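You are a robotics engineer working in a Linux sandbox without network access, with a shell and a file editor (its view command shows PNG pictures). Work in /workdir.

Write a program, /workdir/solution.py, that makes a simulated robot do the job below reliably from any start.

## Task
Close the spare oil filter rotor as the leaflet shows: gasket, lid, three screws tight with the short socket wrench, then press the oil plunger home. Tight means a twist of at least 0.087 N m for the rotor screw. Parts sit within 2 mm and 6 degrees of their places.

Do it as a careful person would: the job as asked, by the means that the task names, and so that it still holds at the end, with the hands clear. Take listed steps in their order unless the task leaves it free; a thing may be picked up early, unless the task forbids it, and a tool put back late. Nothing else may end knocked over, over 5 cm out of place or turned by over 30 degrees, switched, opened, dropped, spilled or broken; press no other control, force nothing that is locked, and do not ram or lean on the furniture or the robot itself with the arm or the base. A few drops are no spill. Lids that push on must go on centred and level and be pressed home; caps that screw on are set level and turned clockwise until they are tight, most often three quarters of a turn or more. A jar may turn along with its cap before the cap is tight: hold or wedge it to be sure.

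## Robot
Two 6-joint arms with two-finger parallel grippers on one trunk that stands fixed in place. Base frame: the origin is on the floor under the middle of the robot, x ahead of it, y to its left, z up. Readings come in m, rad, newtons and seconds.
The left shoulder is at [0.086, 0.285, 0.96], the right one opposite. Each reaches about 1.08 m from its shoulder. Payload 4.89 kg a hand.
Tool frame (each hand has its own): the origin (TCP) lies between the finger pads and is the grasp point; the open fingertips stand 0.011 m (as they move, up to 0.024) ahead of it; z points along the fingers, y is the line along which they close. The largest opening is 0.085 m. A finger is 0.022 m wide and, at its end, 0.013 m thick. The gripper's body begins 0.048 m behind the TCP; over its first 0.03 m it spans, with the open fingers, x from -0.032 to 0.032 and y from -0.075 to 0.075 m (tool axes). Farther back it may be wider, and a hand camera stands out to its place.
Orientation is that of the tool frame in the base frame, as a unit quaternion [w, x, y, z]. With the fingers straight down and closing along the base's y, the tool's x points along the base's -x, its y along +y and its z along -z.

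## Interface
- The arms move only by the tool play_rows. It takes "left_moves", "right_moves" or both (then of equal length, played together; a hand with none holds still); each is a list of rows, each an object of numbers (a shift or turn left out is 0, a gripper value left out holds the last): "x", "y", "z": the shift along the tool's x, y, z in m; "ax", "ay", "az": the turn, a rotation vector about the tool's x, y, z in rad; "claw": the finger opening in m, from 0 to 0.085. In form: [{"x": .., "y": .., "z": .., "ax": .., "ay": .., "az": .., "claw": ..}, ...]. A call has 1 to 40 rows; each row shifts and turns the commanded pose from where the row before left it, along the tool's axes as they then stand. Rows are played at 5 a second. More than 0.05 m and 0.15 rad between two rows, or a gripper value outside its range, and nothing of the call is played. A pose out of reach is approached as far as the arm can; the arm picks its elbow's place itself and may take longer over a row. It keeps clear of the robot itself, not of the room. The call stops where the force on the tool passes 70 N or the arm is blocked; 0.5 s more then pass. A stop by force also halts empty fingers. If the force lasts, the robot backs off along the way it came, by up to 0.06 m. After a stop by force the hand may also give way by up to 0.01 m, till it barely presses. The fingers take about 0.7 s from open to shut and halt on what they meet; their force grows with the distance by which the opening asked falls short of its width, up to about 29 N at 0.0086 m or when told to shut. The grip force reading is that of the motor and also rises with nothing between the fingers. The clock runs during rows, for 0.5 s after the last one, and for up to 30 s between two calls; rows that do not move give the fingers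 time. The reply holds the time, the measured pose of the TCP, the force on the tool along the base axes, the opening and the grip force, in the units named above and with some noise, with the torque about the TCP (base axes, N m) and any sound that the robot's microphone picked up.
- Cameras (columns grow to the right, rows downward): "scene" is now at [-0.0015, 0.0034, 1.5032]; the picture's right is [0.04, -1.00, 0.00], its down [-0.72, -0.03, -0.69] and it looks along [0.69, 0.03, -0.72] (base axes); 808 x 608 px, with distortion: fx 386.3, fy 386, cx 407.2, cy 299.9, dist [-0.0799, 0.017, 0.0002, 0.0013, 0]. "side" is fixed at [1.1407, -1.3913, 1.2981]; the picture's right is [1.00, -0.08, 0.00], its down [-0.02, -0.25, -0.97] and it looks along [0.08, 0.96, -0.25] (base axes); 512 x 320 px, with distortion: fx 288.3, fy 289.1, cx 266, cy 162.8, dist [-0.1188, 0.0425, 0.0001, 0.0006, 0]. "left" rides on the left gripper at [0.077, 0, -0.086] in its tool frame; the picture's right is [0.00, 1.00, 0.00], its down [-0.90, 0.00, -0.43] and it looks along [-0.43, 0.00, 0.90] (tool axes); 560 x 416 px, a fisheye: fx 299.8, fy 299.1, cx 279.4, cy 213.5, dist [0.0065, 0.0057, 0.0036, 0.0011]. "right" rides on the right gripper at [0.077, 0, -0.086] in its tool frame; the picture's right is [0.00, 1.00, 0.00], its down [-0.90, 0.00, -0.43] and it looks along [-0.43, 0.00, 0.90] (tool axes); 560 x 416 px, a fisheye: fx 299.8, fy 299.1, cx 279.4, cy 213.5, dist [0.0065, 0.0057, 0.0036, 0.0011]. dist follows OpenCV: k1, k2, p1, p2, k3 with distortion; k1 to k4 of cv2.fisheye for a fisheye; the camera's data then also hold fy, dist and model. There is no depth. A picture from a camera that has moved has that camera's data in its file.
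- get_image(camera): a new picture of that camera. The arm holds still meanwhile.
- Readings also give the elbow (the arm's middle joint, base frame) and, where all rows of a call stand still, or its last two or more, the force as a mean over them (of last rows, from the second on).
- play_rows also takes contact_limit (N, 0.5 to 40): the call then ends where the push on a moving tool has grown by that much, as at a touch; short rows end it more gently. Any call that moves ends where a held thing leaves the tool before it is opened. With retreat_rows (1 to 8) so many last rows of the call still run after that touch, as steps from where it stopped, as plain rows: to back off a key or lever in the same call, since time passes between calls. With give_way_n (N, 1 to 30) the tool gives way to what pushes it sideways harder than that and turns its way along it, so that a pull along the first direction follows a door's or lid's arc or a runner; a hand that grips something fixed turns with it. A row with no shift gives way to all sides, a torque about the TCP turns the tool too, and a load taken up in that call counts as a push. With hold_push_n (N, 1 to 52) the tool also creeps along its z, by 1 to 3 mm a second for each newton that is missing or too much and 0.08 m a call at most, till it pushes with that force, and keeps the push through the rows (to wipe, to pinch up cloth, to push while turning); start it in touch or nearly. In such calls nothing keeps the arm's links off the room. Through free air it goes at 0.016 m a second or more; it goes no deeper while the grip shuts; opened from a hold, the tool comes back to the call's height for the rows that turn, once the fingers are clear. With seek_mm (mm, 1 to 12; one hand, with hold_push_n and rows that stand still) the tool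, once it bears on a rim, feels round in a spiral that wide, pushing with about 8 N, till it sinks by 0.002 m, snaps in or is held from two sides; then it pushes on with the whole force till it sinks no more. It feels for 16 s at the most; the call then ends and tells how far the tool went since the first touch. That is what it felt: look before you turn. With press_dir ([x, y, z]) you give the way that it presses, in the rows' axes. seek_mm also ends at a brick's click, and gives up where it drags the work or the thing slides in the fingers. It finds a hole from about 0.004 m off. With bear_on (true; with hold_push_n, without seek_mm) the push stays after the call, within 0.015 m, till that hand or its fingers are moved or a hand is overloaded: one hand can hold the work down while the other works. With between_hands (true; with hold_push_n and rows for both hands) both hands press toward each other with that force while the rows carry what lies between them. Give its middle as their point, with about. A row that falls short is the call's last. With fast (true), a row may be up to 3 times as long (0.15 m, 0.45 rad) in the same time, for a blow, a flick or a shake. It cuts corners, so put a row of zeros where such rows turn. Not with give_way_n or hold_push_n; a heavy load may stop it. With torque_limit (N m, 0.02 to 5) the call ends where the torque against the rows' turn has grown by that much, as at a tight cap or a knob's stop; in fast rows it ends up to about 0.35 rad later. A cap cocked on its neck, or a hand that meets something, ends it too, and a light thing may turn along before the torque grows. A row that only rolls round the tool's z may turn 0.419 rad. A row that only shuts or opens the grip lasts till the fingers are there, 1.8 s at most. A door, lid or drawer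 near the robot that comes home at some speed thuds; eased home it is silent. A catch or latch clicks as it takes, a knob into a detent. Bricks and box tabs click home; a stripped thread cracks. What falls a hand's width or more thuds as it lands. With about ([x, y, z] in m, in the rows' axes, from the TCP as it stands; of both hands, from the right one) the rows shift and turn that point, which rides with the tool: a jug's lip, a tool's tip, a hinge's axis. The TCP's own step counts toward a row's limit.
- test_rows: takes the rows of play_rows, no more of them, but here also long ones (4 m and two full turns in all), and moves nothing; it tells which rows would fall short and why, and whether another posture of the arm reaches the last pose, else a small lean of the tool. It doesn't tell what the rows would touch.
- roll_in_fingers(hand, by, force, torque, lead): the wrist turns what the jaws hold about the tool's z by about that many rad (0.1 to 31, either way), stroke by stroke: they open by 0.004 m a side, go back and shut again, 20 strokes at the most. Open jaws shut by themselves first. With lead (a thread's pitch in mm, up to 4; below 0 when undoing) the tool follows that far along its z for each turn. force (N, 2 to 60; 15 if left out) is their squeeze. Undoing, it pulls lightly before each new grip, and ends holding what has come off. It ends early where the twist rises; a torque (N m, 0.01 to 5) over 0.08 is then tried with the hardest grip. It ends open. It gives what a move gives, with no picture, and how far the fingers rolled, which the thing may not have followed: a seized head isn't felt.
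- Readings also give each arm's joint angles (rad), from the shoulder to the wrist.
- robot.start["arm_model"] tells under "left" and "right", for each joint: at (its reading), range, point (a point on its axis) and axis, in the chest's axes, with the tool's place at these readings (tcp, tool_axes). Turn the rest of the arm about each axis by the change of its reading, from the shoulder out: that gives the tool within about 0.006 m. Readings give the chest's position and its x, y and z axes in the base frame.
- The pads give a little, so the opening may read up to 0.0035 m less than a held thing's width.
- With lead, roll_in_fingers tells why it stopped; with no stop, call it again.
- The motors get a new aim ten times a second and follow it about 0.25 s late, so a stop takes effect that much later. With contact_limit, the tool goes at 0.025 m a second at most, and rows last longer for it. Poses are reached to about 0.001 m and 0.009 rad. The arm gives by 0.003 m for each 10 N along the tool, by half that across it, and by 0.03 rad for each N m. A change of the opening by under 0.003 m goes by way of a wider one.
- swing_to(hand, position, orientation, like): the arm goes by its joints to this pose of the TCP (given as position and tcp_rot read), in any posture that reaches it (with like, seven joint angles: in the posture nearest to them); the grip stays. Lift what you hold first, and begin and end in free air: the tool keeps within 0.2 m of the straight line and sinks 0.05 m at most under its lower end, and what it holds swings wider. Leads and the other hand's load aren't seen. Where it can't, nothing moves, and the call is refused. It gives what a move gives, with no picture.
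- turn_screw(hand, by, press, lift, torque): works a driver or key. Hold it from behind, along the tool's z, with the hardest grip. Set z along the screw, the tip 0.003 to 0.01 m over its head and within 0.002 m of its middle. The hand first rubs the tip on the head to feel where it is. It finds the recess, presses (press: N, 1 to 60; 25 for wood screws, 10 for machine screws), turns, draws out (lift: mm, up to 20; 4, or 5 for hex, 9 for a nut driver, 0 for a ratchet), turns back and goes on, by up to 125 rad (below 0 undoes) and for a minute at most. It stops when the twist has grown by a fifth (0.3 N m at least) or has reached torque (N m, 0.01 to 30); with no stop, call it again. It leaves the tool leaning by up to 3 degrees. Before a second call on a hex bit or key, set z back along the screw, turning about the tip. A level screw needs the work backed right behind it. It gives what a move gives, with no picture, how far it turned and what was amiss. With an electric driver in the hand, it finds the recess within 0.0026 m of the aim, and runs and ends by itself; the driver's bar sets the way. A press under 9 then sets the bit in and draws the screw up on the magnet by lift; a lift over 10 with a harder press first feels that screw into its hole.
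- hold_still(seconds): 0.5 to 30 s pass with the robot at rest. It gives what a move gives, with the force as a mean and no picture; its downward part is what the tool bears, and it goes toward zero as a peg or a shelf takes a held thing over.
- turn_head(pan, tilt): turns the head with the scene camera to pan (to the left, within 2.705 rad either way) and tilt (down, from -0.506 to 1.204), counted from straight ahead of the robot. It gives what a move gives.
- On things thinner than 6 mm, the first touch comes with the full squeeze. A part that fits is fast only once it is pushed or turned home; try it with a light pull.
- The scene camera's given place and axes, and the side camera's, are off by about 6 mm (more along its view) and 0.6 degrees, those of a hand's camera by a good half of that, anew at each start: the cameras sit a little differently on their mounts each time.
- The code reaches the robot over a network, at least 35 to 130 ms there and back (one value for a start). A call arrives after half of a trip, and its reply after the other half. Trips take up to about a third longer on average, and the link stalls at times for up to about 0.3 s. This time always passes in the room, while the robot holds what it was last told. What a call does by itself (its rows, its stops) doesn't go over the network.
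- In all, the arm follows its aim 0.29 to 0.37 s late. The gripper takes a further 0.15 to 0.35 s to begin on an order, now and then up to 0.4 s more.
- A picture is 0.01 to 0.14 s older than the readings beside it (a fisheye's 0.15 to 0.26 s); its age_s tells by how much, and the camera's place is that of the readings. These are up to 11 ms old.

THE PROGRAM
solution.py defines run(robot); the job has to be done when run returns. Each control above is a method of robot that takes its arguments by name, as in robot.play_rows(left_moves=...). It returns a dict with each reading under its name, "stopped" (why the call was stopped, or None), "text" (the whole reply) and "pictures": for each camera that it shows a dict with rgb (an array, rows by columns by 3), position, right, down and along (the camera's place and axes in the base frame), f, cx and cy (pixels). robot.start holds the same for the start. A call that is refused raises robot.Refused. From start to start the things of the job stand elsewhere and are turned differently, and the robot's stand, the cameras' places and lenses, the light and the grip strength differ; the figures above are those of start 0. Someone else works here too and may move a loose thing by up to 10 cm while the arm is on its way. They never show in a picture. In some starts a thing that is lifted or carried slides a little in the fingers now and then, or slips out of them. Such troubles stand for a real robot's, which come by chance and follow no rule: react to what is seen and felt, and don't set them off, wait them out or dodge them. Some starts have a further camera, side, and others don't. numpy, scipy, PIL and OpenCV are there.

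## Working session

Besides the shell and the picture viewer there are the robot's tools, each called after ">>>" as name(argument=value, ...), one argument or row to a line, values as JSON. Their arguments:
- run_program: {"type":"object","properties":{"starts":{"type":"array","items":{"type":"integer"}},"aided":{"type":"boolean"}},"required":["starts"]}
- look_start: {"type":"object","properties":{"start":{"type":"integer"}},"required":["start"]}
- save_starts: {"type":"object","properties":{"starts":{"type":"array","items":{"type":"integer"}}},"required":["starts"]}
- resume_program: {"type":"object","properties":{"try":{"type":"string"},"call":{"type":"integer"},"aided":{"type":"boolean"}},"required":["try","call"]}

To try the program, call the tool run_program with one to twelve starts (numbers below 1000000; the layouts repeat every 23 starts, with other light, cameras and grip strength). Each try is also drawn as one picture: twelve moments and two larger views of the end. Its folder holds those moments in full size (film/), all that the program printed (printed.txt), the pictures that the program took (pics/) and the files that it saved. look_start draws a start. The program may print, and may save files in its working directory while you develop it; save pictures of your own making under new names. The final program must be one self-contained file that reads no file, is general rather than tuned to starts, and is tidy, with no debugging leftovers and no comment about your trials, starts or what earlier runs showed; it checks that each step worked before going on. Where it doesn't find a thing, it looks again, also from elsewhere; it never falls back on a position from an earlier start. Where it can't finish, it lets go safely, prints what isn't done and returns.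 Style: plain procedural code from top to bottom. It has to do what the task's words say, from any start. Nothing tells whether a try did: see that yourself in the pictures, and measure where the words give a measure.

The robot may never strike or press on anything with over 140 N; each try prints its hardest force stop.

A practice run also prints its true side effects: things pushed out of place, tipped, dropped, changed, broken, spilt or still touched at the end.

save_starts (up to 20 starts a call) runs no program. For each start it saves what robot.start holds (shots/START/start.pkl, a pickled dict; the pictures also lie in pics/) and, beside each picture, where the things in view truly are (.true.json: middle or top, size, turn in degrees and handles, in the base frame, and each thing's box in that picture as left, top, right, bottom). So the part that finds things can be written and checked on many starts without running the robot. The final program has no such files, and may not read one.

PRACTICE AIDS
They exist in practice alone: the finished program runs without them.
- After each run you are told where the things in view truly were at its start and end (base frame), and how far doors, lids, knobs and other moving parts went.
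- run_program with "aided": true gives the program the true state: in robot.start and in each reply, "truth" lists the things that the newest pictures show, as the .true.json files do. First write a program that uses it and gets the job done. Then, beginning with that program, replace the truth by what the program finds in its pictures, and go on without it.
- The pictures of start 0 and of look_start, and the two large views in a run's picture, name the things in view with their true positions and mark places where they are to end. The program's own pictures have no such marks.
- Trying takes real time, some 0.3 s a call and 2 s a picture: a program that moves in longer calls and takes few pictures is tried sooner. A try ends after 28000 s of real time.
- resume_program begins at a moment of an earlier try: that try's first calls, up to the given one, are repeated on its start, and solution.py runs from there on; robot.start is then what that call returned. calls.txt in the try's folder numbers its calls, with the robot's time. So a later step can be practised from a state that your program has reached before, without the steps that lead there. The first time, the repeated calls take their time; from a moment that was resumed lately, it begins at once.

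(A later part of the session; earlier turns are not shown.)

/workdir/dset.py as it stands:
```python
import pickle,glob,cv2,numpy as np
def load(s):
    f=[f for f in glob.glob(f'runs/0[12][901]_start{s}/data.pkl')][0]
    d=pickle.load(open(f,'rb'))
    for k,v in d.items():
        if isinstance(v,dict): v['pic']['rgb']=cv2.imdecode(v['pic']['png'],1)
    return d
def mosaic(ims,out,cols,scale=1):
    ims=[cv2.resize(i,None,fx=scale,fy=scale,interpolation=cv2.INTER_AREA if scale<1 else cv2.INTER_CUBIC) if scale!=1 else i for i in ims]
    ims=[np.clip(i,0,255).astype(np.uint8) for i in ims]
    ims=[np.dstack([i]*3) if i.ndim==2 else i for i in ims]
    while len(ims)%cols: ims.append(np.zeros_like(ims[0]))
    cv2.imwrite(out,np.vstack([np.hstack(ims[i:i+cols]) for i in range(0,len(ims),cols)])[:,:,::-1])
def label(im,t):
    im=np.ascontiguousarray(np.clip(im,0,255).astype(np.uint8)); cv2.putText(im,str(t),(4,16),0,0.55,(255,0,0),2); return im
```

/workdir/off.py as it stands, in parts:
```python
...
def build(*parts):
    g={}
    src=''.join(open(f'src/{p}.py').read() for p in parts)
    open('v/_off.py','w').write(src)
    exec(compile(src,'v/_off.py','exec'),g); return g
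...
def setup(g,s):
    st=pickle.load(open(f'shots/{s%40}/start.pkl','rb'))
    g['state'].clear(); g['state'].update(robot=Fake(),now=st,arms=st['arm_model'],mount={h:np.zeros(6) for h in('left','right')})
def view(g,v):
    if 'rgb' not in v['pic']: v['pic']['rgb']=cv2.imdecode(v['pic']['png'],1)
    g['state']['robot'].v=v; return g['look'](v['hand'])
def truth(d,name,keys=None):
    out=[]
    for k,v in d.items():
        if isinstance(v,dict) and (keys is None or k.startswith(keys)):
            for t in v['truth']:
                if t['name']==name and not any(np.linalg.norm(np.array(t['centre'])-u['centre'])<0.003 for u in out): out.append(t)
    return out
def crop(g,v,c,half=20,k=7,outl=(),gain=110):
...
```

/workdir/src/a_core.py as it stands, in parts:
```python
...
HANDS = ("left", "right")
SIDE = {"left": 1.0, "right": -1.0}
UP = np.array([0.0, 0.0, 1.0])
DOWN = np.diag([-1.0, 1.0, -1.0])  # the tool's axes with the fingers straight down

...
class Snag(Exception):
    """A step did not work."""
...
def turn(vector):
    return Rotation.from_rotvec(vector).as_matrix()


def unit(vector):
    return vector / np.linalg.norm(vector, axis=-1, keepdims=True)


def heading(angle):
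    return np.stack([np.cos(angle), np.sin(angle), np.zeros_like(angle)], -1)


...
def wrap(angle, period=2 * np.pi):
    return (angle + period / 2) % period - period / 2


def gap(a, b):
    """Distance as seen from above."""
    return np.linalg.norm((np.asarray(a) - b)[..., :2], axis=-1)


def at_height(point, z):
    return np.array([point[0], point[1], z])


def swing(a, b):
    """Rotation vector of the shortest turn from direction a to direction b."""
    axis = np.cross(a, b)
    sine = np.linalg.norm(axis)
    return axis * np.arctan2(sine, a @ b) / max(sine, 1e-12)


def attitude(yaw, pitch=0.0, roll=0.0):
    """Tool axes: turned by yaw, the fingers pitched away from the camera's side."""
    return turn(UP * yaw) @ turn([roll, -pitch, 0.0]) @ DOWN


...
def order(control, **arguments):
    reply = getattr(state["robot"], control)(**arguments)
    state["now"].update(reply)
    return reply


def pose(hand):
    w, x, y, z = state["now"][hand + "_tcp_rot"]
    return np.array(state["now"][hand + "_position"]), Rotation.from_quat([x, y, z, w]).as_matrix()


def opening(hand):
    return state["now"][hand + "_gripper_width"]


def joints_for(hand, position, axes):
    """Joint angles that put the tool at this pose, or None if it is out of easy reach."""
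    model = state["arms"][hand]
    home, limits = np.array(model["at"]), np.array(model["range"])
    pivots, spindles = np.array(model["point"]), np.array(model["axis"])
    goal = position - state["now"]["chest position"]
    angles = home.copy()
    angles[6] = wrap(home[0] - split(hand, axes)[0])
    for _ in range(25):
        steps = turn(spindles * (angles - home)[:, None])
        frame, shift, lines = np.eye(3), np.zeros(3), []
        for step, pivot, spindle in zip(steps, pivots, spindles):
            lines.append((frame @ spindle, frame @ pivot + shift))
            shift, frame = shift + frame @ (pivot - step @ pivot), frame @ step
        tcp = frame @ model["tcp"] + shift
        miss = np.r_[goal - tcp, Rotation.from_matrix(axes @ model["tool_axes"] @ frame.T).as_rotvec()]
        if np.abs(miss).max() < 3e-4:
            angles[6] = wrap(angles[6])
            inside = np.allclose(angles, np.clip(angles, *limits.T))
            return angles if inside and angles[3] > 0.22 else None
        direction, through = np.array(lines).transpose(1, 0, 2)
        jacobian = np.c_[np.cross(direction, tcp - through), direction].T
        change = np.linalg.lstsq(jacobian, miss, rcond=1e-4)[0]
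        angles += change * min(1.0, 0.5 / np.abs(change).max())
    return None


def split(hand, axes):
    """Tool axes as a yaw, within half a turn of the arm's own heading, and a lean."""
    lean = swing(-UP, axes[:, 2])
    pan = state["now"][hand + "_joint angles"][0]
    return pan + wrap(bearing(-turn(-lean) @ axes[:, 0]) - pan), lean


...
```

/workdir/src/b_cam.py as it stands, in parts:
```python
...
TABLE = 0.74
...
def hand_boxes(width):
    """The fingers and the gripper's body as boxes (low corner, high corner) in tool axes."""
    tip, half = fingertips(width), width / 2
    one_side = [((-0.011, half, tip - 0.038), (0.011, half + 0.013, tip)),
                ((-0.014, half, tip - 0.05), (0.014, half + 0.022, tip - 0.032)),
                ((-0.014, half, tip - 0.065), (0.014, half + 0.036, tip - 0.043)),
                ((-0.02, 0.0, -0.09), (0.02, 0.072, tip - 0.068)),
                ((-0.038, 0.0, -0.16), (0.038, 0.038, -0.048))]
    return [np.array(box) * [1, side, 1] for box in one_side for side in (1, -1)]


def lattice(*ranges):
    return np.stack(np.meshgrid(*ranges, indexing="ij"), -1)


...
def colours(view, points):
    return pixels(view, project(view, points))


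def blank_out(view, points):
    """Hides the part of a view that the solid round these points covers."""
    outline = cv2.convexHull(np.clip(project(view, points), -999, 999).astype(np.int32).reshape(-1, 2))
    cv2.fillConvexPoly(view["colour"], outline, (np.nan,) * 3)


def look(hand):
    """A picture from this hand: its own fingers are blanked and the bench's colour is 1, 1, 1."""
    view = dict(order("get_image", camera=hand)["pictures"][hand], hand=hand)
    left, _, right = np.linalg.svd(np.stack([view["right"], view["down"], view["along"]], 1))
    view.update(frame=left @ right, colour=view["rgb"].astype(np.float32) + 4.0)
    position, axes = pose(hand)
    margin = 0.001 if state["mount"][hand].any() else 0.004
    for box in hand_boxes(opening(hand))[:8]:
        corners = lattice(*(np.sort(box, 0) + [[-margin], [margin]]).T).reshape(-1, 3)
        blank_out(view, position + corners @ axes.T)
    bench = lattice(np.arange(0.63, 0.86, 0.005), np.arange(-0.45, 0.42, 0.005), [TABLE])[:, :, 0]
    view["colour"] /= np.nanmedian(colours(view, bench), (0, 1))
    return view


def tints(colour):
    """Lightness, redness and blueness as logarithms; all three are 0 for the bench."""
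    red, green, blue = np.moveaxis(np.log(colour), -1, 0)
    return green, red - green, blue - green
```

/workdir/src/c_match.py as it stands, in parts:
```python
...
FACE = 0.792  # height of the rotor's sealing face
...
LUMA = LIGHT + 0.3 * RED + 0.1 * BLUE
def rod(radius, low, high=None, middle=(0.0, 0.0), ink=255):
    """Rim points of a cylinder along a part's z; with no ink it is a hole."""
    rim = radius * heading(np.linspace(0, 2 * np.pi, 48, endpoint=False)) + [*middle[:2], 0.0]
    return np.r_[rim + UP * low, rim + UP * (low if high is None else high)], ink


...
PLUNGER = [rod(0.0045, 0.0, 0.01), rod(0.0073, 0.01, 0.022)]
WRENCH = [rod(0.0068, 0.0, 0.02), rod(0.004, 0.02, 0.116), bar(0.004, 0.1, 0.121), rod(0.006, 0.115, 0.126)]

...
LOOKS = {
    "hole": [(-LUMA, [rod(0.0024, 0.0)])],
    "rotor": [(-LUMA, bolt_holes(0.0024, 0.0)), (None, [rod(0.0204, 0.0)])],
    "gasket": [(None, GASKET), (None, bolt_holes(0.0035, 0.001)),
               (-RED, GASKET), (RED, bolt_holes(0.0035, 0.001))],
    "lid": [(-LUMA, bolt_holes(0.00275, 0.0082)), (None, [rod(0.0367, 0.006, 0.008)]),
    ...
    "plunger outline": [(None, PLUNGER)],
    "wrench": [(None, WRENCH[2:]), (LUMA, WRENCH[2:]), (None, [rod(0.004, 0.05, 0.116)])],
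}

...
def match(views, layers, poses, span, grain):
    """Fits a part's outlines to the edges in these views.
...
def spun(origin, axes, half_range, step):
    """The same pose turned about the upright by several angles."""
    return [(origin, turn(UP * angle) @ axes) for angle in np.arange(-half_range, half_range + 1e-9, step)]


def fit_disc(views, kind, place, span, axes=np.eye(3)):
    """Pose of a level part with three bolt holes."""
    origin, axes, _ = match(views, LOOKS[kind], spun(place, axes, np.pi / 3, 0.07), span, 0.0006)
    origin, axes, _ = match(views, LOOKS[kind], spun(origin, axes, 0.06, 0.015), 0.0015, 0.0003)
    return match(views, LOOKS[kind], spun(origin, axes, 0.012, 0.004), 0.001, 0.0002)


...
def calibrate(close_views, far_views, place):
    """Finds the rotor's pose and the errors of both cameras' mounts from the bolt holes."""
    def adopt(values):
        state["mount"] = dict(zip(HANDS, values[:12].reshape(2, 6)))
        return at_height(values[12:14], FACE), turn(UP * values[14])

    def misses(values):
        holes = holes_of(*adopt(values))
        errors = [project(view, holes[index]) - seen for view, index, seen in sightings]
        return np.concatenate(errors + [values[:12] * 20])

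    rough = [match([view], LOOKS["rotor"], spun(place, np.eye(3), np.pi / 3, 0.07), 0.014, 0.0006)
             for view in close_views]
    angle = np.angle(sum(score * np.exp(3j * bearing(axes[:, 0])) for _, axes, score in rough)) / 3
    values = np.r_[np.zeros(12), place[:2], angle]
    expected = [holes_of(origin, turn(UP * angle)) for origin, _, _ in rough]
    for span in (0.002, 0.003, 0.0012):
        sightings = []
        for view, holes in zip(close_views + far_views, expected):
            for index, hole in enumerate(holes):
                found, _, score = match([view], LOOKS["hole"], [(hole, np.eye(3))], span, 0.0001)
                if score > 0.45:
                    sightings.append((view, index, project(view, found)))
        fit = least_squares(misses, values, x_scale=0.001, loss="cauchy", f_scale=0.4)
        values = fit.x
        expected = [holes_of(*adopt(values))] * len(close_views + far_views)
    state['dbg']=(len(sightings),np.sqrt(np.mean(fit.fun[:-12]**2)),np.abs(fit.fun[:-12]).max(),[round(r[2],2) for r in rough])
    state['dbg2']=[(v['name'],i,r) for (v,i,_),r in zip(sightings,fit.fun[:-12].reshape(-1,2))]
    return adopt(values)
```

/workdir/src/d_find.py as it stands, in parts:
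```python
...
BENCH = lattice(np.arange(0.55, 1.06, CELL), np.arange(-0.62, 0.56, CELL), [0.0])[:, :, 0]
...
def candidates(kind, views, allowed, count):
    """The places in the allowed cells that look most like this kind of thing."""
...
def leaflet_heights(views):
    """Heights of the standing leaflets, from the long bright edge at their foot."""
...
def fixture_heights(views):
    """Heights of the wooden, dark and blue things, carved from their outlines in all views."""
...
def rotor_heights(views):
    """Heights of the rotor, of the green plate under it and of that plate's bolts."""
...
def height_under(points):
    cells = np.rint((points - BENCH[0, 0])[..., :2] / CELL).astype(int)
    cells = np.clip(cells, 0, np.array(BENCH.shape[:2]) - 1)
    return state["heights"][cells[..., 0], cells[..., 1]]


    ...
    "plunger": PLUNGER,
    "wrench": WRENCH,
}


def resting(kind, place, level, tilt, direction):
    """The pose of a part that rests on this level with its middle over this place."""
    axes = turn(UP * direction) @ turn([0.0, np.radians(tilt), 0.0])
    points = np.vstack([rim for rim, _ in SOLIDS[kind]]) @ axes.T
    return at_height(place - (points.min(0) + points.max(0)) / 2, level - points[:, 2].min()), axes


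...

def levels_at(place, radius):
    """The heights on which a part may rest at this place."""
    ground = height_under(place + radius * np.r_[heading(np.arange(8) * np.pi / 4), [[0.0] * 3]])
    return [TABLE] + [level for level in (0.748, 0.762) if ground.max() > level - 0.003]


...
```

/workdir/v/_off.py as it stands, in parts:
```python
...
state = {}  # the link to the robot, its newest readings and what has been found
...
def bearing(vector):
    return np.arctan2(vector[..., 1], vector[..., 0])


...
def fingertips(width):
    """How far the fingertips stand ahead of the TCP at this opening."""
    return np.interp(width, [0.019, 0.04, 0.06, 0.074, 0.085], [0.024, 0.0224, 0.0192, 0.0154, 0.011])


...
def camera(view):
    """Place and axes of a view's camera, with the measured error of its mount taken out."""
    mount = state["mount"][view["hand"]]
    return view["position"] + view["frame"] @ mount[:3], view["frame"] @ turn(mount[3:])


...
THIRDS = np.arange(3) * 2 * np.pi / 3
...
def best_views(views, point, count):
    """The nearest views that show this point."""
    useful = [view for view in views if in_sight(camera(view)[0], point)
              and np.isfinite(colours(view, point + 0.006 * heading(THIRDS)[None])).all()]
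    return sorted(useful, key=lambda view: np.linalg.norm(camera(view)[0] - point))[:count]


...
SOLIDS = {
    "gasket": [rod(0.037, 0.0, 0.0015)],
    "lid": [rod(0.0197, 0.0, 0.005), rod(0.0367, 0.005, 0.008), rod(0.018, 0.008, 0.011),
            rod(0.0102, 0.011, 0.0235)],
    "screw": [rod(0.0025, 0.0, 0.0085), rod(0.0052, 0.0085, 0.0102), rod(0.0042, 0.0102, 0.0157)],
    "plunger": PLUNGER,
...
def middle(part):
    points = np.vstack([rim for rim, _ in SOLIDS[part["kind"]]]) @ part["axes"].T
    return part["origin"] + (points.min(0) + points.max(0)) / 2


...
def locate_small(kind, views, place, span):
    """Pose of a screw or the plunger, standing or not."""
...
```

View /workdir/v/b.png

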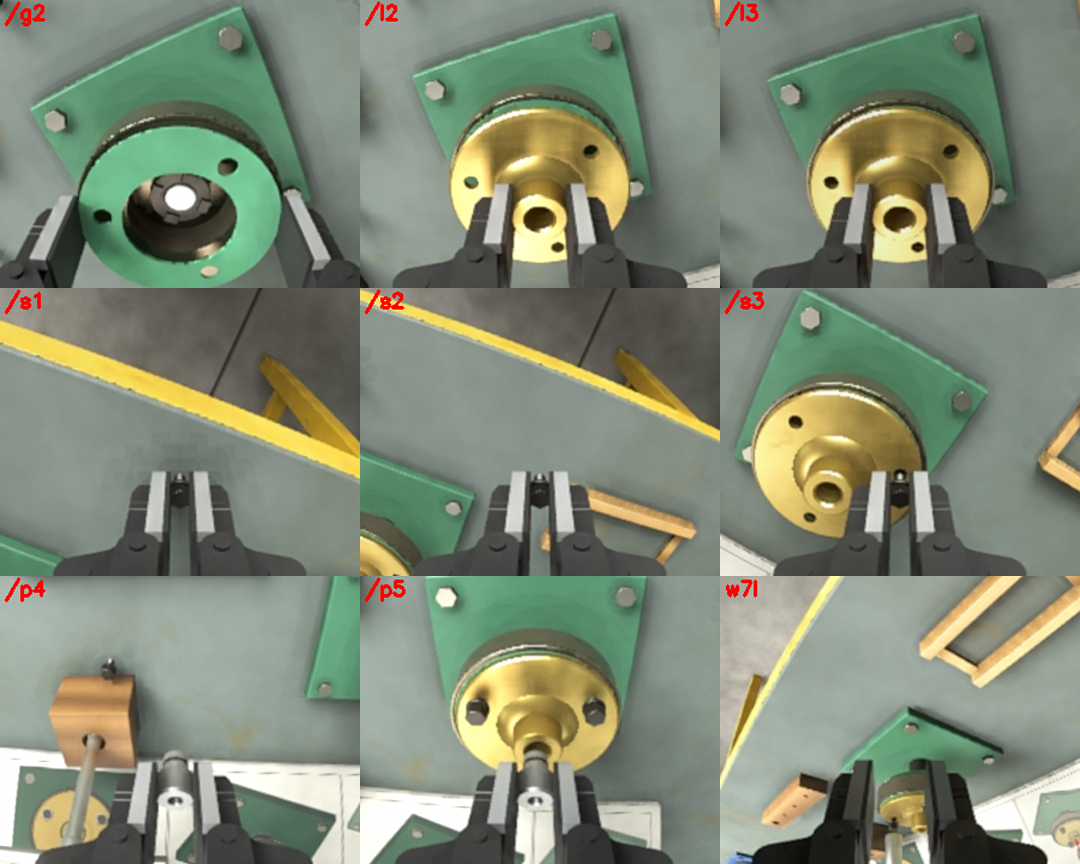

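```bash
cd /workdir; cat > t14.py <<'EOF'
from off import *
np.set_printoptions(precision=2,suppress=True,linewidth=200)
g=build('a_core','b_cam','c_match','d_find'); globals().update({k:v for k,v in g.items() if not k.startswith('__')})
M=pickle.load(open('v/mounts.pkl','rb')); H=pickle.load(open('v/heights.pkl','rb')); ims=[]
def tiltof(A): return round(np.degrees(np.arccos(A[2,2])))
for s in (1,5,8,13,15,17,6,0,3,10,14):
    d=dset.load(s); setup(g,s); t=time.time()
    state['mount'],o,A=M[s]; state['rotor']=(o,A); off=o-d['rotor']; state['heights']=H[s]
    V={k:view(g,v) for k,v in d.items() if k!='rotor'}
    for kind,name in (('screw','rotor screw'),('plunger','oil plunger')):
      for T in truth(d,name):
        if T['tilt']<5 and s not in (0,3,10,14): continue
        c=np.array(T['centre'])
        same=[k for k in V if any(t['name']==name and np.linalg.norm(c-t['centre'])<0.0025 for t in d[k]['truth'])]
        vs=best_views([V[k] for k in same],c,3)
        if not vs: continue
        a,b,e=locate_small(kind,vs,c+off+[0.001,-0.001,0],0.004)
        print(s,kind,T['tilt'],T['yaw'],[round(np.linalg.norm(camera(v)[0]-c),2) for v in vs],'up',round(a[2],2),round(e[2],2),'other',round(b[2],2),tiltof(b[1]),round(np.degrees(bearing(b[1][:,2]))),(middle(dict(kind=kind,origin=b[0],axes=b[1]))-c-off)*1e3)
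        if T['tilt']>5: ims+=[label(crop(g,v,c,22,5,[([(None,SOLIDS[kind])],b[0],b[1],(255,0,0))]),s) for v in vs[:2]]
mosaic(ims,'v/a.png',6)
EOF
python3 t14.py
```

```text
5 screw 95 43.0 [np.float64(0.2), np.float64(0.33)] up 0.25 0.3 other 0.74 101 -45 [ 0.   -0.51  0.3 ]
8 screw 102 123.0 [np.float64(0.15), np.float64(0.34)] up 0.29 0.25 other 0.42 101 -158 [-0.59 -0.44  0.3 ]
13 screw 101 -99.0 [np.float64(0.17), np.float64(0.23)] up 0.29 0.22 other 0.65 101 158 [-0.41 -0.77  0.3 ]
15 screw 101 176.0 [np.float64(0.19)] up 0.3 0.23 other 0.37 101 22 [ 3.72 -3.65  0.3 ]
15 screw 102 -177.0 [np.float64(0.2)] up 0.48 0.43 other 0.73 101 -90 [-0.41 -0.05  0.3 ]
17 screw 102 -170.0 [np.float64(0.17)] up 0.28 0.37 other 0.45 101 -90 [ 0.32 -0.76  0.3 ]
6 plunger 29 -142.0 [np.float64(0.18), np.float64(0.18), np.float64(0.19)] up 0.42 0.42 other 0.52 30 0 [-0.01  0.2   0.48]
0 screw 0 -158.0 [np.float64(0.17), np.float64(0.18), np.float64(0.2)] up 0.61 0.53 other 0.29 101 45 [-0.05  3.31 -2.7 ]
0 screw 0 34.0 [np.float64(0.25), np.float64(0.25), np.float64(0.26)] up 0.66 0.54 other 0.35 101 -68 [ 2.03 -2.36 -2.7 ]
0 screw 0 7.0 [np.float64(0.17), np.float64(0.21), np.float64(0.21)] up 0.65 0.6 other 0.37 101 180 [-0.54  0.18 -2.7 ]
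0 plunger 0 -95.0 [np.float64(0.22), np.float64(0.24), np.float64(0.25)] up 0.65 0.65 other 0.63 15 -135 [0.15 1.44 1.15]
3 screw 0 -129.0 [np.float64(0.25), np.float64(0.25), np.float64(0.27)] up 0.53 0.58 other 0.41 101 -23 [-1.4   0.39 -2.7 ]
3 screw 0 -56.0 [np.float64(0.2), np.float64(0.2), np.float64(0.23)] up 0.65 0.56 other 0.46 101 -113 [ 2.43  0.5  -2.7 ]
3 screw 0 94.0 [np.float64(0.16), np.float64(0.18), np.float64(0.18)] up 0.62 0.52 other 0.33 101 -135 [ 2.57  1.97 -2.7 ]
3 plunger 0 24.0 [np.float64(0.16), np.float64(0.16), np.float64(0.18)] up 0.44 0.44 other 0.41 15 -68 [-1.2   0.64  1.15]
10 screw 0 112.0 [np.float64(0.18), np.float64(0.25), np.float64(0.25)] up 0.31 0.33 other 0.24 101 -68 [ 1.44 -1.08 -2.7 ]
10 screw 0 -30.0 [np.float64(0.19), np.float64(0.2), np.float64(0.2)] up 0.45 0.53 other 0.34 101 -23 [-0.55 -0.24 -2.7 ]
10 screw 0 -67.0 [np.float64(0.2), np.float64(0.21), np.float64(0.21)] up 0.57 0.56 other 0.39 101 -45 [ 1.06 -0.65 -2.7 ]
10 plunger 0 -7.0 [np.float64(0.16), np.float64(0.18), np.float64(0.18)] up 0.5 0.5 other 0.5 15 90 [-1.04 -1.35  1.15]
14 screw 0 115.0 [np.float64(0.16), np.float64(0.18), np.float64(0.19)] up 0.53 0.53 other 0.3 101 -23 [ 0.52  1.   -2.7 ]
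14 screw 0 -10.0 [np.float64(0.16), np.float64(0.18), np.float64(0.19)] up 0.63 0.59 other 0.3 101 -158 [ 3.08 -0.   -2.7 ]
14 screw 0 -137.0 [np.float64(0.25), np.float64(0.25), np.float64(0.26)] up 0.63 0.62 other 0.33 101 -68 [ 2.79 -2.82 -2.7 ]
14 plunger 0 132.0 [np.float64(0.17), np.float64(0.17), np.float64(0.17)] up 0.68 0.68 other 0.65 15 68 [-0.68 -1.41  1.15]
```

View /workdir/v/a.png

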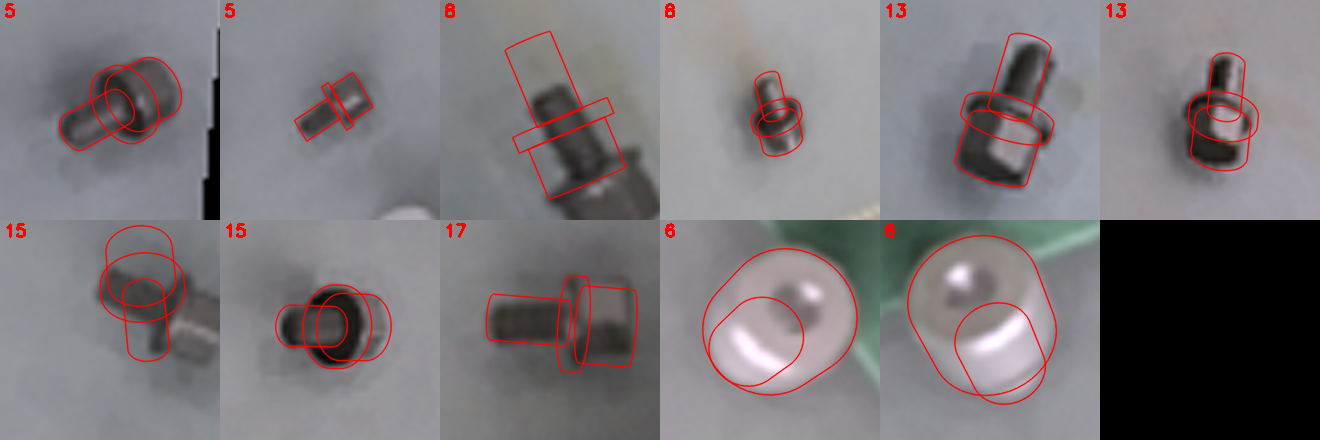

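```bash
cd /workdir; cp -r src v/src_bak1; python3 - <<'EOF'
import re
p='src/a_core.py'; s=open(p).read()
s=s.replace('''SIDE = {"left": 1.0, "right": -1.0}
''','''SIDE = {"left": 1.0, "right": -1.0}
OTHER = {"left": "right", "right": "left"}
''')
s=s.replace('''def attitude(yaw''','''def rotation_vector(matrix):
    return Rotation.from_matrix(matrix).as_rotvec()


def attitude(yaw''')
s=s.replace('''    angles[6] = wrap(home[0] - split(hand, axes)[0])
''','''    angles[6] = SIDE[hand] * (split(hand, position, axes)[0] - arm_heading(hand, position))
''')
s=s.replace('''Rotation.from_matrix(axes @ model["tool_axes"] @ frame.T).as_rotvec()]''','''rotation_vector(axes @ model["tool_axes"] @ frame.T)]''')
s=s.replace('''            angles[6] = wrap(angles[6])
            inside = np.allclose(angles, np.clip(angles, *limits.T))
            return angles if inside and angles[3] > 0.22 else None
''','''            inside = np.allclose(angles, np.clip(angles, *limits.T))
            return inside and angles[3] > 0.22 and abs(angles[6]) < 2.75
''')
s=s.replace('''        angles += change * min(1.0, 0.5 / np.abs(change).max())
    return None
''','''        angles += change * min(1.0, 0.5 / np.abs(change).max())
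    return False
''')
s=s.replace('''def joints_for(hand, position, axes):
    """Joint angles that put the tool at this pose, or None if it is out of easy reach."""
''','''def arm_heading(hand, position):
    """The direction in which the arm points when its tool is at this place."""
    outward = position - state["arms"][hand]["point"][0]
    return bearing(outward) + SIDE[hand] * np.arcsin(0.134 / np.hypot(*outward[:2]))


def reachable(hand, position, axes):
    """Whether the arm takes this pose with some bend left in its elbow and wrist."""
''')
i=s.index('def split(hand')
s=s[:i]+'''def drawn_in(hand, position, axes):
    """The pose, shifted toward the arm's base if it is just out of reach."""
    inward = unit(at_height(state["arms"][hand]["point"][0] - position, 0.0))
    for distance in np.arange(0.0, 0.15, 0.005):
        if reachable(hand, position + distance * inward, axes):
            return position + distance * inward, axes
    return position, axes


def split(hand, position, axes):
    """Tool axes as a yaw, within half a turn of the arm's own heading, and a lean."""
    lean, pan = swing(-UP, axes[:, 2]), arm_heading(hand, position)
    return pan + wrap(bearing(-turn(-lean) @ axes[:, 0]) - pan), lean


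def poses_between(hand, start, goal, count):
    (yaw0, lean0), (yaw1, lean1) = split(hand, *start), split(hand, *goal)
    return [(start[0] + s * (goal[0] - start[0]),
             turn(lean0 + s * (lean1 - lean0)) @ attitude(yaw0 + s * (yaw1 - yaw0)))
            for s in np.linspace(0, 1, count + 1)]


def row_count(hand, start, goal):
    (yaw0, lean0), (yaw1, lean1) = split(hand, *start), split(hand, *goal)
    angle = abs(yaw1 - yaw0) + np.linalg.norm(lean1 - lean0)
    return int(max(np.linalg.norm(goal[0] - start[0]) / 0.045, angle / 0.14)) + 1


def rows_through(poses):
    rows = []
    for (p0, r0), (p1, r1) in zip(poses, poses[1:]):
        values = np.r_[r0.T @ (p1 - p0), rotation_vector(r0.T @ r1)]
        rows.append(dict(zip(("x", "y", "z", "ax", "ay", "az"), map(float, values))))
    return rows


def play(hand, rows, **limits):
    """Plays rows; returns whether a limit that was asked for ended them."""
    stopped = order("play_rows", **{hand + "_moves": rows}, **limits)["stopped"]
    if stopped and (not limits or "left the tool" in stopped):
        raise Snag(stopped)
    return bool(stopped)


def move_both(goals, claw=None):
    count = max(row_count(hand, pose(hand), goal) for hand, goal in goals.items())
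    moves = {}
    for hand, goal in goals.items():
        moves[hand + "_moves"] = rows_through(poses_between(hand, pose(hand), goal, count)) + [{}]
        if claw is not None and hand not in state["held"]:
            moves[hand + "_moves"][0]["claw"] = claw
    for first in range(0, count + 1, 40):
        reply = order("play_rows", **{key: rows[first:first + 40] for key, rows in moves.items()})
        if reply["stopped"]:
            raise Snag(reply["stopped"])


def move(hand, position, axes, claw=None):
    move_both({hand: (position, axes)}, claw)


def settle(hand, position, axes, lever=np.zeros(3)):
    """Moves to a pose and corrects it till the tool's point at the lever is in its place."""
    move(hand, position, axes)
    for attempt in range(10):
        here, frame = pose(hand)
        miss = position + axes @ lever - here - frame @ lever
        twist = rotation_vector(axes @ frame.T)
        twist *= np.abs(twist) > 0.007
        if np.abs(miss).max() < 0.0003 + 0.00004 * attempt and not twist.any():
            break
        shift = miss - np.cross(twist, frame @ lever)
        play(hand, rows_through([(here, frame), (here + 0.7 * shift, turn(0.7 * twist) @ frame)]) + [{}])
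    note("settle", attempt, miss * 1e3, rotation_vector(axes @ frame.T) * 1e3, quiet=True)  #D


def feel(hand, way, step, force):
    """Moves by this vector in short steps; returns whether a touch ended the move."""
    here, frame = pose(hand)
    count = int(np.clip(np.linalg.norm(way) / step, 1, 38))
    path = [(here + share * way, frame) for share in np.linspace(0, 1, count + 1)]
    return play(hand, rows_through(path) + [{}], contact_limit=force)


def withdraw(hand, height=None):
    """Backs the hand out along its fingers, up to the height at which it clears everything."""
    move(hand, *raised(hand, *pose(hand), height))


def raised(hand, position, axes, height=None):
    height = height or (0.96 if state["held"].get(hand, {}).get("kind") == "wrench" else 0.935)
    return drawn_in(hand, position + axes[:, 2] * max(height - position[2], 0.0) / axes[2, 2], axes)


def parked(hand):
    return np.array([0.62, 0.42 * SIDE[hand], 1.0]), DOWN


def travel(hand, position, axes, claw=None):
    """Goes up, across and down along the fingers, with the other hand out of the way."""
    for each in HANDS:
        if pose(each)[0][2] < raised(each, *pose(each))[0][2] - 0.005:
            withdraw(each)
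    move_both({hand: raised(hand, position, axes), OTHER[hand]: parked(OTHER[hand])}, claw)
    move(hand, position, axes)
'''
open(p,'w').write(s)

p='src/b_cam.py'; s=open(p).read()
s=s.replace('''    """The fingers and the gripper's body as boxes (low corner, high corner) in tool axes."""''','''    """One side of the hand as boxes (low corner, high corner) in tool axes, from the fingertip back."""''')
i=s.index('    one_side = ['); j=s.index('def lattice')
s=s[:i]+'''    return np.array([((-0.011, half, tip - 0.038), (0.011, half + 0.013, tip)),
                     ((-0.014, half, tip - 0.05), (0.014, half + 0.022, tip - 0.032)),
                     ((-0.014, half, tip - 0.065), (0.014, half + 0.036, tip - 0.043)),
                     ((-0.02, 0.0, -0.09), (0.02, 0.072, tip - 0.068)),
                     ((-0.038, 0.0, -0.16), (0.038, 0.038, -0.048)),
                     ((0.0, 0.0, -0.13), (0.105, 0.03, -0.07))])


'''+s[j:]
s=s.replace('''    for box in hand_boxes(opening(hand))[:8]:
        corners = lattice(*(np.sort(box, 0) + [[-margin], [margin]]).T).reshape(-1, 3)
        blank_out(view, position + corners @ axes.T)
''','''    for box in hand_boxes(opening(hand))[:4]:
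        corners = lattice(*(box + [[-margin], [margin]]).T).reshape(-1, 3)
        for side in (1, -1):
            blank_out(view, position + (corners * [1, side, 1]) @ axes.T)
''')
open(p,'w').write(s)

p='src/c_match.py'; s=open(p).read()
s=re.sub(r"    state\['dbg.*\n","",s)
s=s.replace('''    return adopt(values)
''','''    note("calibrate", len(sightings), np.sqrt(np.mean(fit.fun[:-12] ** 2)), quiet=True)  #D
    if len(sightings) < 15 or np.median(np.abs(fit.fun)) > 0.5:
        raise Snag("the rotor's holes were not seen clearly")
    return adopt(values)
''')
s=s.replace('''rod(0.006, 0.115, 0.126)]''','''rod(0.0055, 0.115, 0.126)]''')
s=s.replace('''    "wrench": [(None, WRENCH[2:]), (LUMA, WRENCH[2:]), (None, [rod(0.004, 0.05, 0.116)])],
''','''    "wrench": [(None, WRENCH[2:]), (LUMA, WRENCH[2:]), (None, [rod(0.004, 0.05, 0.116)]),
               (None, [rod(0.0051, 0.1253)])],
    "wrench hub": [(None, [rod(0.0051, 0.1253)])],
''')
s=s.replace('''def fit_disc(''','''def polish(views, layers, origin, axes, steps, grain):
    """Improves a pose by trying these steps, each a lift and a turn, either way."""
    for _ in range(8):
        poses = [(origin, axes)] + [(origin + sign * lift * UP, turn(sign * np.array(twist)) @ axes)
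                                    for lift, twist in steps for sign in (1, -1)]
        origin, axes, score = match(views, layers, poses, 8 * grain, grain)
        if axes is poses[0][1]:
            break
    return origin, axes, score


def fit_disc(''')
open(p,'w').write(s)

p='src/d_find.py'; s=open(p).read()
i=s.index('def levels_at')
s=s[:i]+'''def surface(part):
    """Points all over a part."""
    points = []
    for rim, _ in SOLIDS[part["kind"]]:
        low, high = rim[:48:2], rim[48::2]
        shares = np.linspace(0, 1, int(np.linalg.norm(high[0] - low[0]) / 0.004) + 2)
        points += [low + share * (high - low) for share in shares]
        points += [high + share * (high.mean(0) - high) for share in (0.15, 0.3, 0.45, 0.7)]
    return part["origin"] + np.vstack(points) @ part["axes"].T


def lying(part):
    return part["axes"][2, 2] < 0.5


def levels_at(place):
    """The heights on which a small part may rest at this place."""
    ground = height_under(place + 0.005 * heading(np.arange(8) * np.pi / 4))
    return [TABLE] + [level for level in (0.748, 0.762) if ground.max() > level - 0.003]


def locate(kind, views, place, tilts):
    """The part of this kind near this place, in the pose that fits the views best."""
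    if kind == "wrench":
        poses = spun(at_height(place, TABLE + 0.004), turn(UP * np.pi / 2), np.pi / 2, 0.13)
        origin, axes, _ = match(views, LOOKS[kind], poses, 0.022, 0.0012)
        fits = [match(views, LOOKS[kind], spun(origin, axes, 0.09, 0.03), 0.004, 0.0005)]
    elif kind in ("gasket", "lid"):
        levels = (TABLE, TABLE + 0.012) if kind == "gasket" else (TABLE,)
        fits = [fit_disc(views, kind, at_height(place, level), 0.012) for level in levels]
    else:
        fits = []
        for tilt in tilts:
            ways = np.arange(16 if tilt % 180 else 1) * np.pi / 8
            poses = [resting(kind, place, level, tilt, way) for level in levels_at(place) for way in ways]
            origin, axes, score = match(views, look_of(kind, poses[0][1]), poses, 0.005, 0.0004)
            fits.append((origin, axes, score - (0.04 if tilt else 0.0)))
    origin, axes, score = max(fits, key=lambda fit: fit[2])
    return dict(kind=kind, origin=origin, axes=axes, fit=score, views=views)


def look_of(kind, axes):
    return LOOKS[kind + " outline" if axes[2, 2] < 0.5 else kind]


def believable(part):
    """Whether a part fits its pictures well, and on ground where it can be."""
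    if part["kind"] not in ("screw", "plunger"):
        return part["fit"] > LEAST_FIT[part["kind"]]
    centre = middle(part)
    ring = centre + 0.011 * heading(np.arange(12) * np.pi / 6)[None]
    around = np.nanmedian([tints(colours(view, ring))[0] for view in part["views"]])
    return (part["fit"] > LEAST_FIT[part["kind"]] and around > -0.8
            and not (height_under(centre) > TABLE + 0.01 and part["origin"][2] < TABLE + 0.02))


def find(kind, views, count, tilts=(0,), region=True):
    """Up to this many parts of a kind that are not known yet, the clearest first."""
    small = kind in ("screw", "plunger")
    allowed = (gap(BENCH, state["rotor"][0]) > 0.042) & region
    if small:
        allowed &= state["heights"] < TABLE + 0.01
    for part in state["parts"]:
        allowed &= gap(BENCH, middle(part)) > (0.039 if part["kind"] in ("gasket", "lid") else 0.009)
    found = []
    for place in candidates(kind, views, allowed, 30 if small else 3):
        close = best_views(views, place + UP * (0.865 if kind == "wrench" else 0.755), 4)
        if len(close) >= 2:
            part = locate(kind, close, place, tilts)
            note("candidate", kind, part["origin"], part["axes"][2, 2], part["fit"], believable(part), quiet=True)  #D
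            if believable(part):
                found.append(part)
                if not small:
                    break
    distinct = []
    for part in sorted(found, key=lambda part: -part["fit"]):
        if all(gap(middle(part), middle(other)) > 0.008 for other in distinct + state["parts"]):
            distinct.append(part)
    return distinct[:count]


def survey():
    """Pictures of the whole bench from both hands."""
    views = []
    for hand in HANDS:
        withdraw(hand)
    for x, left_y, right_y, yaw in ((0.7, 0.1, -0.36, 0.0), (0.7, 0.32, -0.13, 0.0),
                                    (0.83, 0.3, -0.1, 1.57), (0.83, 0.1, -0.3, 1.57)):
        move_both({hand: (np.array([x, y, 0.935]), attitude(SIDE[hand] * yaw))
                   for hand, y in zip(HANDS, (left_y, right_y))}, claw=0.0)
        views += [look(hand) for hand in HANDS]
    return views


def views_of_rotor(hand, place):
    """Close pictures of the rotor from five sides."""
    views, outward = [], bearing(place - state["arms"][hand]["point"][0])
    travel(hand, *drawn_in(hand, at_height(place + [-0.04, 0.04 * SIDE[hand], 0.0], 0.935), DOWN), claw=0.0)
    for yaw, pitch, roll, ahead in ((0.0, 0.5, 0.0, (0.03, 0.0, 0.1)), (1.2, 0.0, 0.0, (0.035, 0.0, 0.05)),
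                                    (0.0, 0.0, 0.35, (0.04, 0.0, 0.06)), (-1.2, 0.0, 0.0, (0.035, 0.0, 0.05)),
                                    (0.0, -0.15, 0.0, (0.05, 0.02, 0.08))):
        axes = attitude(yaw + outward / 2, pitch, roll * SIDE[hand])
        move(hand, *drawn_in(hand, place - axes @ ahead, axes))
        views.append(look(hand))
    return views


def study_bench():
    """Finds the rotor, the fixtures and the loose parts."""
    views = survey()
    places = candidates("rotor", views, BENCH[..., 0] < 0.86, 1)
    if not len(places):
        raise Snag("the rotor was not found")
    place = at_height(places[0], FACE)
    close = [view for hand in HANDS for view in views_of_rotor(hand, place)]
    state["heights"] = np.full(BENCH.shape[:2], TABLE)
    state["rotor"] = calibrate(close, best_views(views, place, 4), place)
    state["parts"] = []
    for kind in ("gasket", "lid", "wrench"):
        state["parts"] += find(kind, views + close, 1)
    fixtures = fixture_heights(views + close[::5])
    fixtures[gap(BENCH, state["rotor"][0]) < 0.06] = TABLE
    for part in state["parts"]:
        if part["kind"] == "lid":
            fixtures[gap(BENCH, part["origin"]) < 0.042] = TABLE
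    state["heights"] = np.maximum.reduce([leaflet_heights(views), fixtures, rotor_heights(views)])
    state["parts"] += find("plunger", views + close, 1, (0, 30))
    state["parts"] += find("screw", views + close, 3)
'''
s=s.replace('''    "wrench": WRENCH,
}
''','''    "wrench": WRENCH,
}
TILTS = {"gasket": (0,), "lid": (0,), "screw": (0, 101), "plunger": (0, 30, 90), "wrench": (0,)}
LEAST_FIT = {"gasket": 0.25, "lid": 0.25, "screw": 0.38, "plunger": 0.36, "wrench": 0.15}
''')
open(p,'w').write(s)
EOF
cat t9.py | head -40; grep -n "calibrate" t*.py
```

```text
from off import *
import warnings; warnings.simplefilter('ignore')
np.set_printoptions(precision=2,suppress=True,linewidth=200)
g=build('a_core','b_cam','c_match'); globals().update({k:v for k,v in g.items() if not k.startswith('__')})
M=pickle.load(open('v/mounts.pkl','rb')); I=np.eye(3); C=[]
for s in range(0,23):
    d=dset.load(s); setup(g,s); state['mount'],o,A=M[s]; off=o-d['rotor']
    for k,e in d.items():
        if not isinstance(e,dict): continue
        v=None
        for t in e['truth']:
            if t['name']!='rotor screw' or t['tilt']>3: continue
            c=at_height(t['centre'],0.748 if t['foot_top_z'][0]>0.745 else 0.74)+off
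            eye=e['pic']['position']; tan=(c-eye)[:2]/(eye-c)[2]
            if np.linalg.norm(tan)>0.9 or np.linalg.norm(eye-c)>0.21: continue
            v=v or view(g,e)
            if np.isfinite(colours(v,c+0.008*heading(THIRDS)[None]+UP*0.01)).all(): C.append((M[s][0],v,c,unit(tan)))
def ev(name,L):
    E=[]
    for m,v,c,u in C:
        state['mount']=m; f,_,sc=match([v],L,[(c+[0.0003,0.0002,0],I)],0.004,0.0002); e=(f-c)[:2]*1e3
        E.append([e@u,e[0]*u[1]-e[1]*u[0],sc])
    E=np.array(E); print(name,len(E),'mean',E.mean(0),'sd',E.std(0),'max',abs(E[:,:2]).max(0),'min score',E[:,2].min().round(2))
for r1,r2 in ((5.2,4.4),(4.8,4.0),(4.5,4.0),(4.5,3.7),(4.2,3.7)):
    head=[rod(r1*1e-3,0.0087,0.0102),rod(r2*1e-3,0.0102,0.0155)]; sh=[rod(0.0023,0.0003,0.0087)]; top=[rod(r2*1e-3-0.0002,0.0157,ink=0)]
    print(r1,r2)
    ev(' sil',[(2*RED-LIGHT,head+sh)])
    ev(' head',[(2*RED-LIGHT,head)])
    ev(' head+cres',[(2*RED-LIGHT,head),(-LUMA,head+top)])
    ev(' head+cres+uns',[(2*RED-LIGHT,head),(-LUMA,head+top),(None,head+sh+top)])
t5.py:8:    t=time.time(); o,A=calibrate(V,F,d['rotor']+[0.003,-0.003,0]); n,rms,mx,sc=state['dbg']
```

```bash
cd /workdir; cat > src/e_plan.py <<'EOF'


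# ---------------------------------------------------------------- planning a grip

# A hold is the tool's place and axes in the axes of a part. A seat is a pose that a part may be given.
# Grips from above: the opening before, the part's width, the fingertips' height over the part's foot,
# how far a ledge under the fingertips reaches, and the pitches and shifts on the pad that may be used.
GRIPS = {
    "gasket": (0.085, 0.074, -0.0034, 0.0, (0.0,), (0.0,)),
    "lid": (0.036, 0.0204, 0.0128, 0.011, (0.0, 0.25, -0.25), (0.0,)),
    "screw": (0.02, 0.008, 0.0107, 0.0035, (0.0, 0.25, -0.25, 0.5, -0.5), (0.0, 0.005, -0.005)),
    "plunger": (0.026, 0.0146, 0.014, 0.005, (0.0, 0.25, -0.25, 0.5, -0.5), (0.0, 0.004, -0.004)),
    "wrench": (0.03, 0.012, 0.092, 0.0, (0.0,), (0.0,)),
}
# Grips on the stem of a lying part: the opening before, the stem's width, and the place of the
# pad's corner under the axis and along it.
STEM_GRIPS = {"screw": (0.016, 0.005, 0.0034, 0.007), "plunger": (0.02, 0.009, 0.005, 0.0085)}


def grip_of(part):
    return (STEM_GRIPS if lying(part) else GRIPS)[part["kind"]]


def tool_at(origin, axes, hold):
    return origin + axes @ hold[0], axes @ hold[1]


def lever_of(hold):
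    """The part's origin in tool axes."""
    return -hold[0] @ hold[1]


def hold_from_above(kind, yaw, pitch=0.0, shift=0.0):
    _, width, height, ledge, _, _ = GRIPS[kind]
    frame = attitude(yaw, pitch)
    return UP * (height + ledge * abs(np.tan(pitch))) - frame @ [shift, 0.0, fingertips(width)], frame


def holds_for(part):
    """Ways to hold a part, each with what speaks against it."""
    kind = part["kind"]
    if lying(part):
        _, width, depth, edge = STEM_GRIPS[kind]
        for side in (1, -1):
            for pitch in (0.0, np.arcsin(part["axes"][2, 2])):
                frame = turn([0.0, pitch, 0.0]) @ [[0, 0, 1], [0, side, 0], [-side, 0, 0]]
                corner = frame @ [-side * 0.011, 0.0, fingertips(width)]
                yield 0.01 * abs(pitch), ([depth, 0.0, edge] - corner, frame)
        return
    for yaw in np.arange(0, 2 * np.pi, np.pi if kind == "wrench" else np.pi / 12):
        holes_hidden = abs(wrap(yaw, THIRDS[1])) if kind == "lid" else 0.0
        for pitch in GRIPS[kind][4]:
            for shift in GRIPS[kind][5]:
                cost = 0.012 * abs(pitch) + 0.4 * abs(shift) + 0.004 * holes_hidden
                yield cost, hold_from_above(kind, yaw, pitch, shift)


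def obstacles(place, without):
    """Points on all that stands near this place, save one part."""
    heights, distance = state["heights"], gap(BENCH, place)
    tops = BENCH + UP * heights[..., None]
    wide = (BENCH + UP * ndimage.maximum_filter(heights, 3)[..., None])[::3, ::3]
    points = [tops[(distance < 0.06) & (heights > TABLE)],
              wide[(np.abs(distance[::3, ::3] - 0.14) < 0.08) & (wide[..., 2] > TABLE)]]
    beside = ndimage.minimum_filter(heights, 3)
    for z in np.arange(TABLE + 0.006, 0.84, 0.006):
        points.append(BENCH[(distance < 0.06) & (heights > z) & (beside < z)] + UP * z)
    points += [surface(part) for part in state["parts"] if part is not without
               and gap(part["origin"], place) < 0.22]
    return np.vstack(points + [place - UP])


def clearance(points, position, axes, widths):
    """How near the hand comes to any of the points on its way along the fingers to this pose."""
    local = np.float32((points - position) @ axes)
    local[:, 1] = np.abs(local[:, 1])
    boxes = np.float32(np.vstack([hand_boxes(widths[0]), hand_boxes(widths[1])[:1]]))
    boxes[:, 0, 2] = -1.0
    outside = np.maximum(boxes[:, None, 0] - local, local - boxes[:, None, 1])
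    return float((np.linalg.norm(np.maximum(outside, 0), axis=-1) + np.minimum(outside.max(-1), 0)).min())


def wrist_turn(hand, position, axes):
    return abs(split(hand, position, axes)[0] - arm_heading(hand, position))


def best_seat(hand, part, hold, seats):
    """A seat that this hand reaches with room to spare; the groups of seats are tried in order."""
    for group in seats:
        points, options = obstacles(group[0][0], part), []
        for seat in group:
            tool = tool_at(*seat, hold)
            room = clearance(points, *tool, GRIPS[part["kind"]][:2])
            if room > 0.0:
                options.append((min(room, 0.012) - 0.0005 * wrist_turn(hand, *tool), seat, tool))
        for _, seat, (position, axes) in sorted(options, key=lambda option: -option[0]):
            if reachable(hand, position + 0.02 * UP, axes):
                return seat
    return None


def plan_grip(part, seats, tried=()):
    """The hand and the hold that leave the most room and let the part reach a seat."""
    points, options = obstacles(middle(part), part), []
    for cost, hold in holds_for(part):
        position, axes = tool_at(part["origin"], part["axes"], hold)
        room = clearance(points, position, axes, grip_of(part)[:2])
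        cost += 0.006 * sum(abs(axes[:, 1] @ closing) > 0.92 for closing in tried)
        for hand in HANDS:
            stretch = gap(position, state["arms"][hand]["point"][0])
            awkward = 0.0004 * wrist_turn(hand, position, axes) + 0.003 * stretch
            if room > -0.004 and axes[2, 2] < -0.8 and stretch < 1.1:
                options.append((min(room, 0.012) - cost - awkward, hand, hold, room))
    for merit, hand, hold, room in sorted(options, key=lambda option: -option[0]):
        last_grip = (OTHER[hand], hold_from_above(part["kind"], 0.0)) if lying(part) else (hand, hold)
        if (reachable(hand, *tool_at(part["origin"], part["axes"], hold))
                and (not seats or best_seat(last_grip[0], part, last_grip[1], seats))):
            note("plan", part["kind"], hand, "room", round(room * 1e3, 1), "tool", *tool_at(part["origin"], part["axes"], hold)[1].T[[0, 2]].round(2), quiet=True)  #D
            return merit, hand, hold
    return -np.inf, None, None


def seats_on_rotor(place, z, count):
    return [(at_height(place, z), turn(UP * 2 * np.pi * k / count) @ state["rotor"][1]) for k in range(count)]
EOF
cat > t15.py <<'EOF'
from off import *
np.set_printoptions(precision=3,suppress=True,linewidth=200)
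g=build('a_core','b_cam','c_match','d_find','e_plan'); 
LOG=[]
g['note']=lambda *a,**k: LOG.append(a)
globals().update({k:v for k,v in g.items() if not k.startswith('__')})
OUT={}
for s in range(int(sys.argv[1]),23,2):
    d=dset.load(s); setup(g,s); t=time.time(); state['held']={}; LOG.clear()
    S=[view(g,d[f'sur{i}']) for i in range(8)]
    g['survey']=lambda:S
    g['views_of_rotor']=lambda h,p:[view(g,d[f'{h}{i}']) for i in range(5)]
    study_bench(); off=state['rotor'][0]-d['rotor']; out=[s,round(time.time()-t)]
    for p in state['parts']:
        name={'gasket':'rotor gasket','lid':'rotor lid','screw':'rotor screw','plunger':'oil plunger','wrench':'short socket wrench'}[p['kind']]
        e=min(np.linalg.norm(middle(p)-off-t['centre']) for t in truth(d,name,'sur'))
        out.append(f"{p['kind'][0]}{p['fit']:.2f}/{e*1e3:.1f}")
    rej=[l for l in LOG if l[0]=='candidate' and min([gap(l[2],p['origin']) for p in state['parts']])>0.01]
    for k in ('screw','plunger'): out.append(f"[{max([l[4] for l in rej if l[1]==k and l[5]]+[0]):.2f} {max([l[4] for l in rej if l[1]==k]+[0]):.2f}]")
    print(*out,flush=True)
    OUT[s]=dict(mount=state['mount'],rotor=state['rotor'],heights=state['heights'],parts=[{k:v for k,v in p.items() if k!='views'} for p in state['parts']])
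pickle.dump(OUT,open(f'v/study{sys.argv[1]}.pkl','wb'))
EOF
export OMP_NUM_THREADS=1; (python3 -W ignore t15.py 0 > v/o0.txt 2>&1 & sleep 2; python3 -W ignore t15.py 1 > v/o1.txt 2>&1; wait); cat v/o0.txt v/o1.txt
```

```text
Still running in the background as job /tmp/bash_jobs.1000/1e7da0e984d3 (pid 4166).
```

```bash
cd /workdir; cat v/o0.txt v/o1.txt; nproc; uptime
```

```text
0 159 g0.41/0.7 l0.69/0.6 w0.21/1.2 p0.65/0.7 s0.60/0.3 s0.58/0.4 s0.56/0.5 [0.00 0.47] [0.00 0.28]
2 148 g0.38/0.4 l0.60/0.5 w0.25/0.9 p0.67/0.5 s0.63/0.5 s0.59/0.3 s0.52/0.7 [0.00 0.43] [0.00 0.24]
4 145 g0.42/0.3 l0.67/0.6 w0.27/1.8 p0.72/0.1 s0.68/0.6 s0.60/0.4 s0.59/0.6 [0.00 0.50] [0.00 0.22]
1 168 g0.45/0.3 l0.76/0.4 w0.31/3.3 p0.59/0.5 s0.62/0.5 s0.61/0.2 s0.59/0.6 [0.00 0.48] [0.00 0.27]
3 147 g0.41/0.5 l0.68/0.6 w0.24/0.6 p0.53/0.5 s0.57/0.6 s0.53/0.2 s0.52/0.6 [0.00 0.51] [0.00 0.22]
5 147 g0.42/0.5 l0.61/0.5 p0.61/0.5 s0.59/0.3 s0.59/0.3 s0.54/0.4 [0.00 0.42] [0.00 0.21]
2
 11:45:32 up  3:35,  0 users,  load average: 2.11, 1.91, 1.30
```

```bash
cd /workdir; kill -- -$(cat /tmp/bash_jobs.1000/1e7da0e984d3/pid); sleep 1; export OMP_NUM_THREADS=1; sed 's/range(int(sys.argv\[1\]),23,2)/[int(sys.argv[1])]/' t15.py > v/t15p.py; PYTHONPATH=. python3 -W ignore -m cProfile -o v/prof v/t15p.py 5; python3 -c "
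import pstats; p=pstats.Stats('v/prof'); p.sort_stats('cumtime').print_stats(28)" | tail -32 | cut -c1-150
```

```text
   ncalls  tottime  percall  cumtime  percall filename:lineno(function)
     97/1    0.001    0.000    0.107    0.107 {built-in method builtins.exec}
        1    0.000    0.000    0.107    0.107 v/t15p.py:1(<module>)
    108/1    0.001    0.000    0.107    0.107 <frozen importlib._bootstrap>:1349(_find_and_load)
    108/1    0.001    0.000    0.107    0.107 <frozen importlib._bootstrap>:1304(_find_and_load_unlocked)
    104/1    0.000    0.000    0.107    0.107 <frozen importlib._bootstrap>:911(_load_unlocked)
     96/1    0.000    0.000    0.107    0.107 <frozen importlib._bootstrap_external>:1017(exec_module)
    260/3    0.000    0.000    0.107    0.036 <frozen importlib._bootstrap>:480(_call_with_frames_removed)
        1    0.000    0.000    0.106    0.106 /workdir/off.py:1(<module>)
    350/4    0.000    0.000    0.096    0.024 {built-in method builtins.__import__}
   165/20    0.000    0.000    0.094    0.005 <frozen importlib._bootstrap>:1398(_handle_fromlist)
       96    0.001    0.000    0.023    0.000 <frozen importlib._bootstrap_external>:1090(get_code)
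   104/95    0.000    0.000    0.019    0.000 <frozen importlib._bootstrap>:806(module_from_spec)
      8/5    0.000    0.000    0.016    0.003 <frozen importlib._bootstrap_external>:1315(create_module)
      8/5    0.013    0.002    0.016    0.003 {built-in method _imp.create_dynamic}

Traceback (most recent call last):
  File "v/t15p.py", line 1, in <module>
    from off import *
  File "/workdir/off.py", line 1, in <module>
    import sys,pickle,time,warnings,numpy as np,cv2,glob
ModuleNotFoundError: No module named 'cv2'
```

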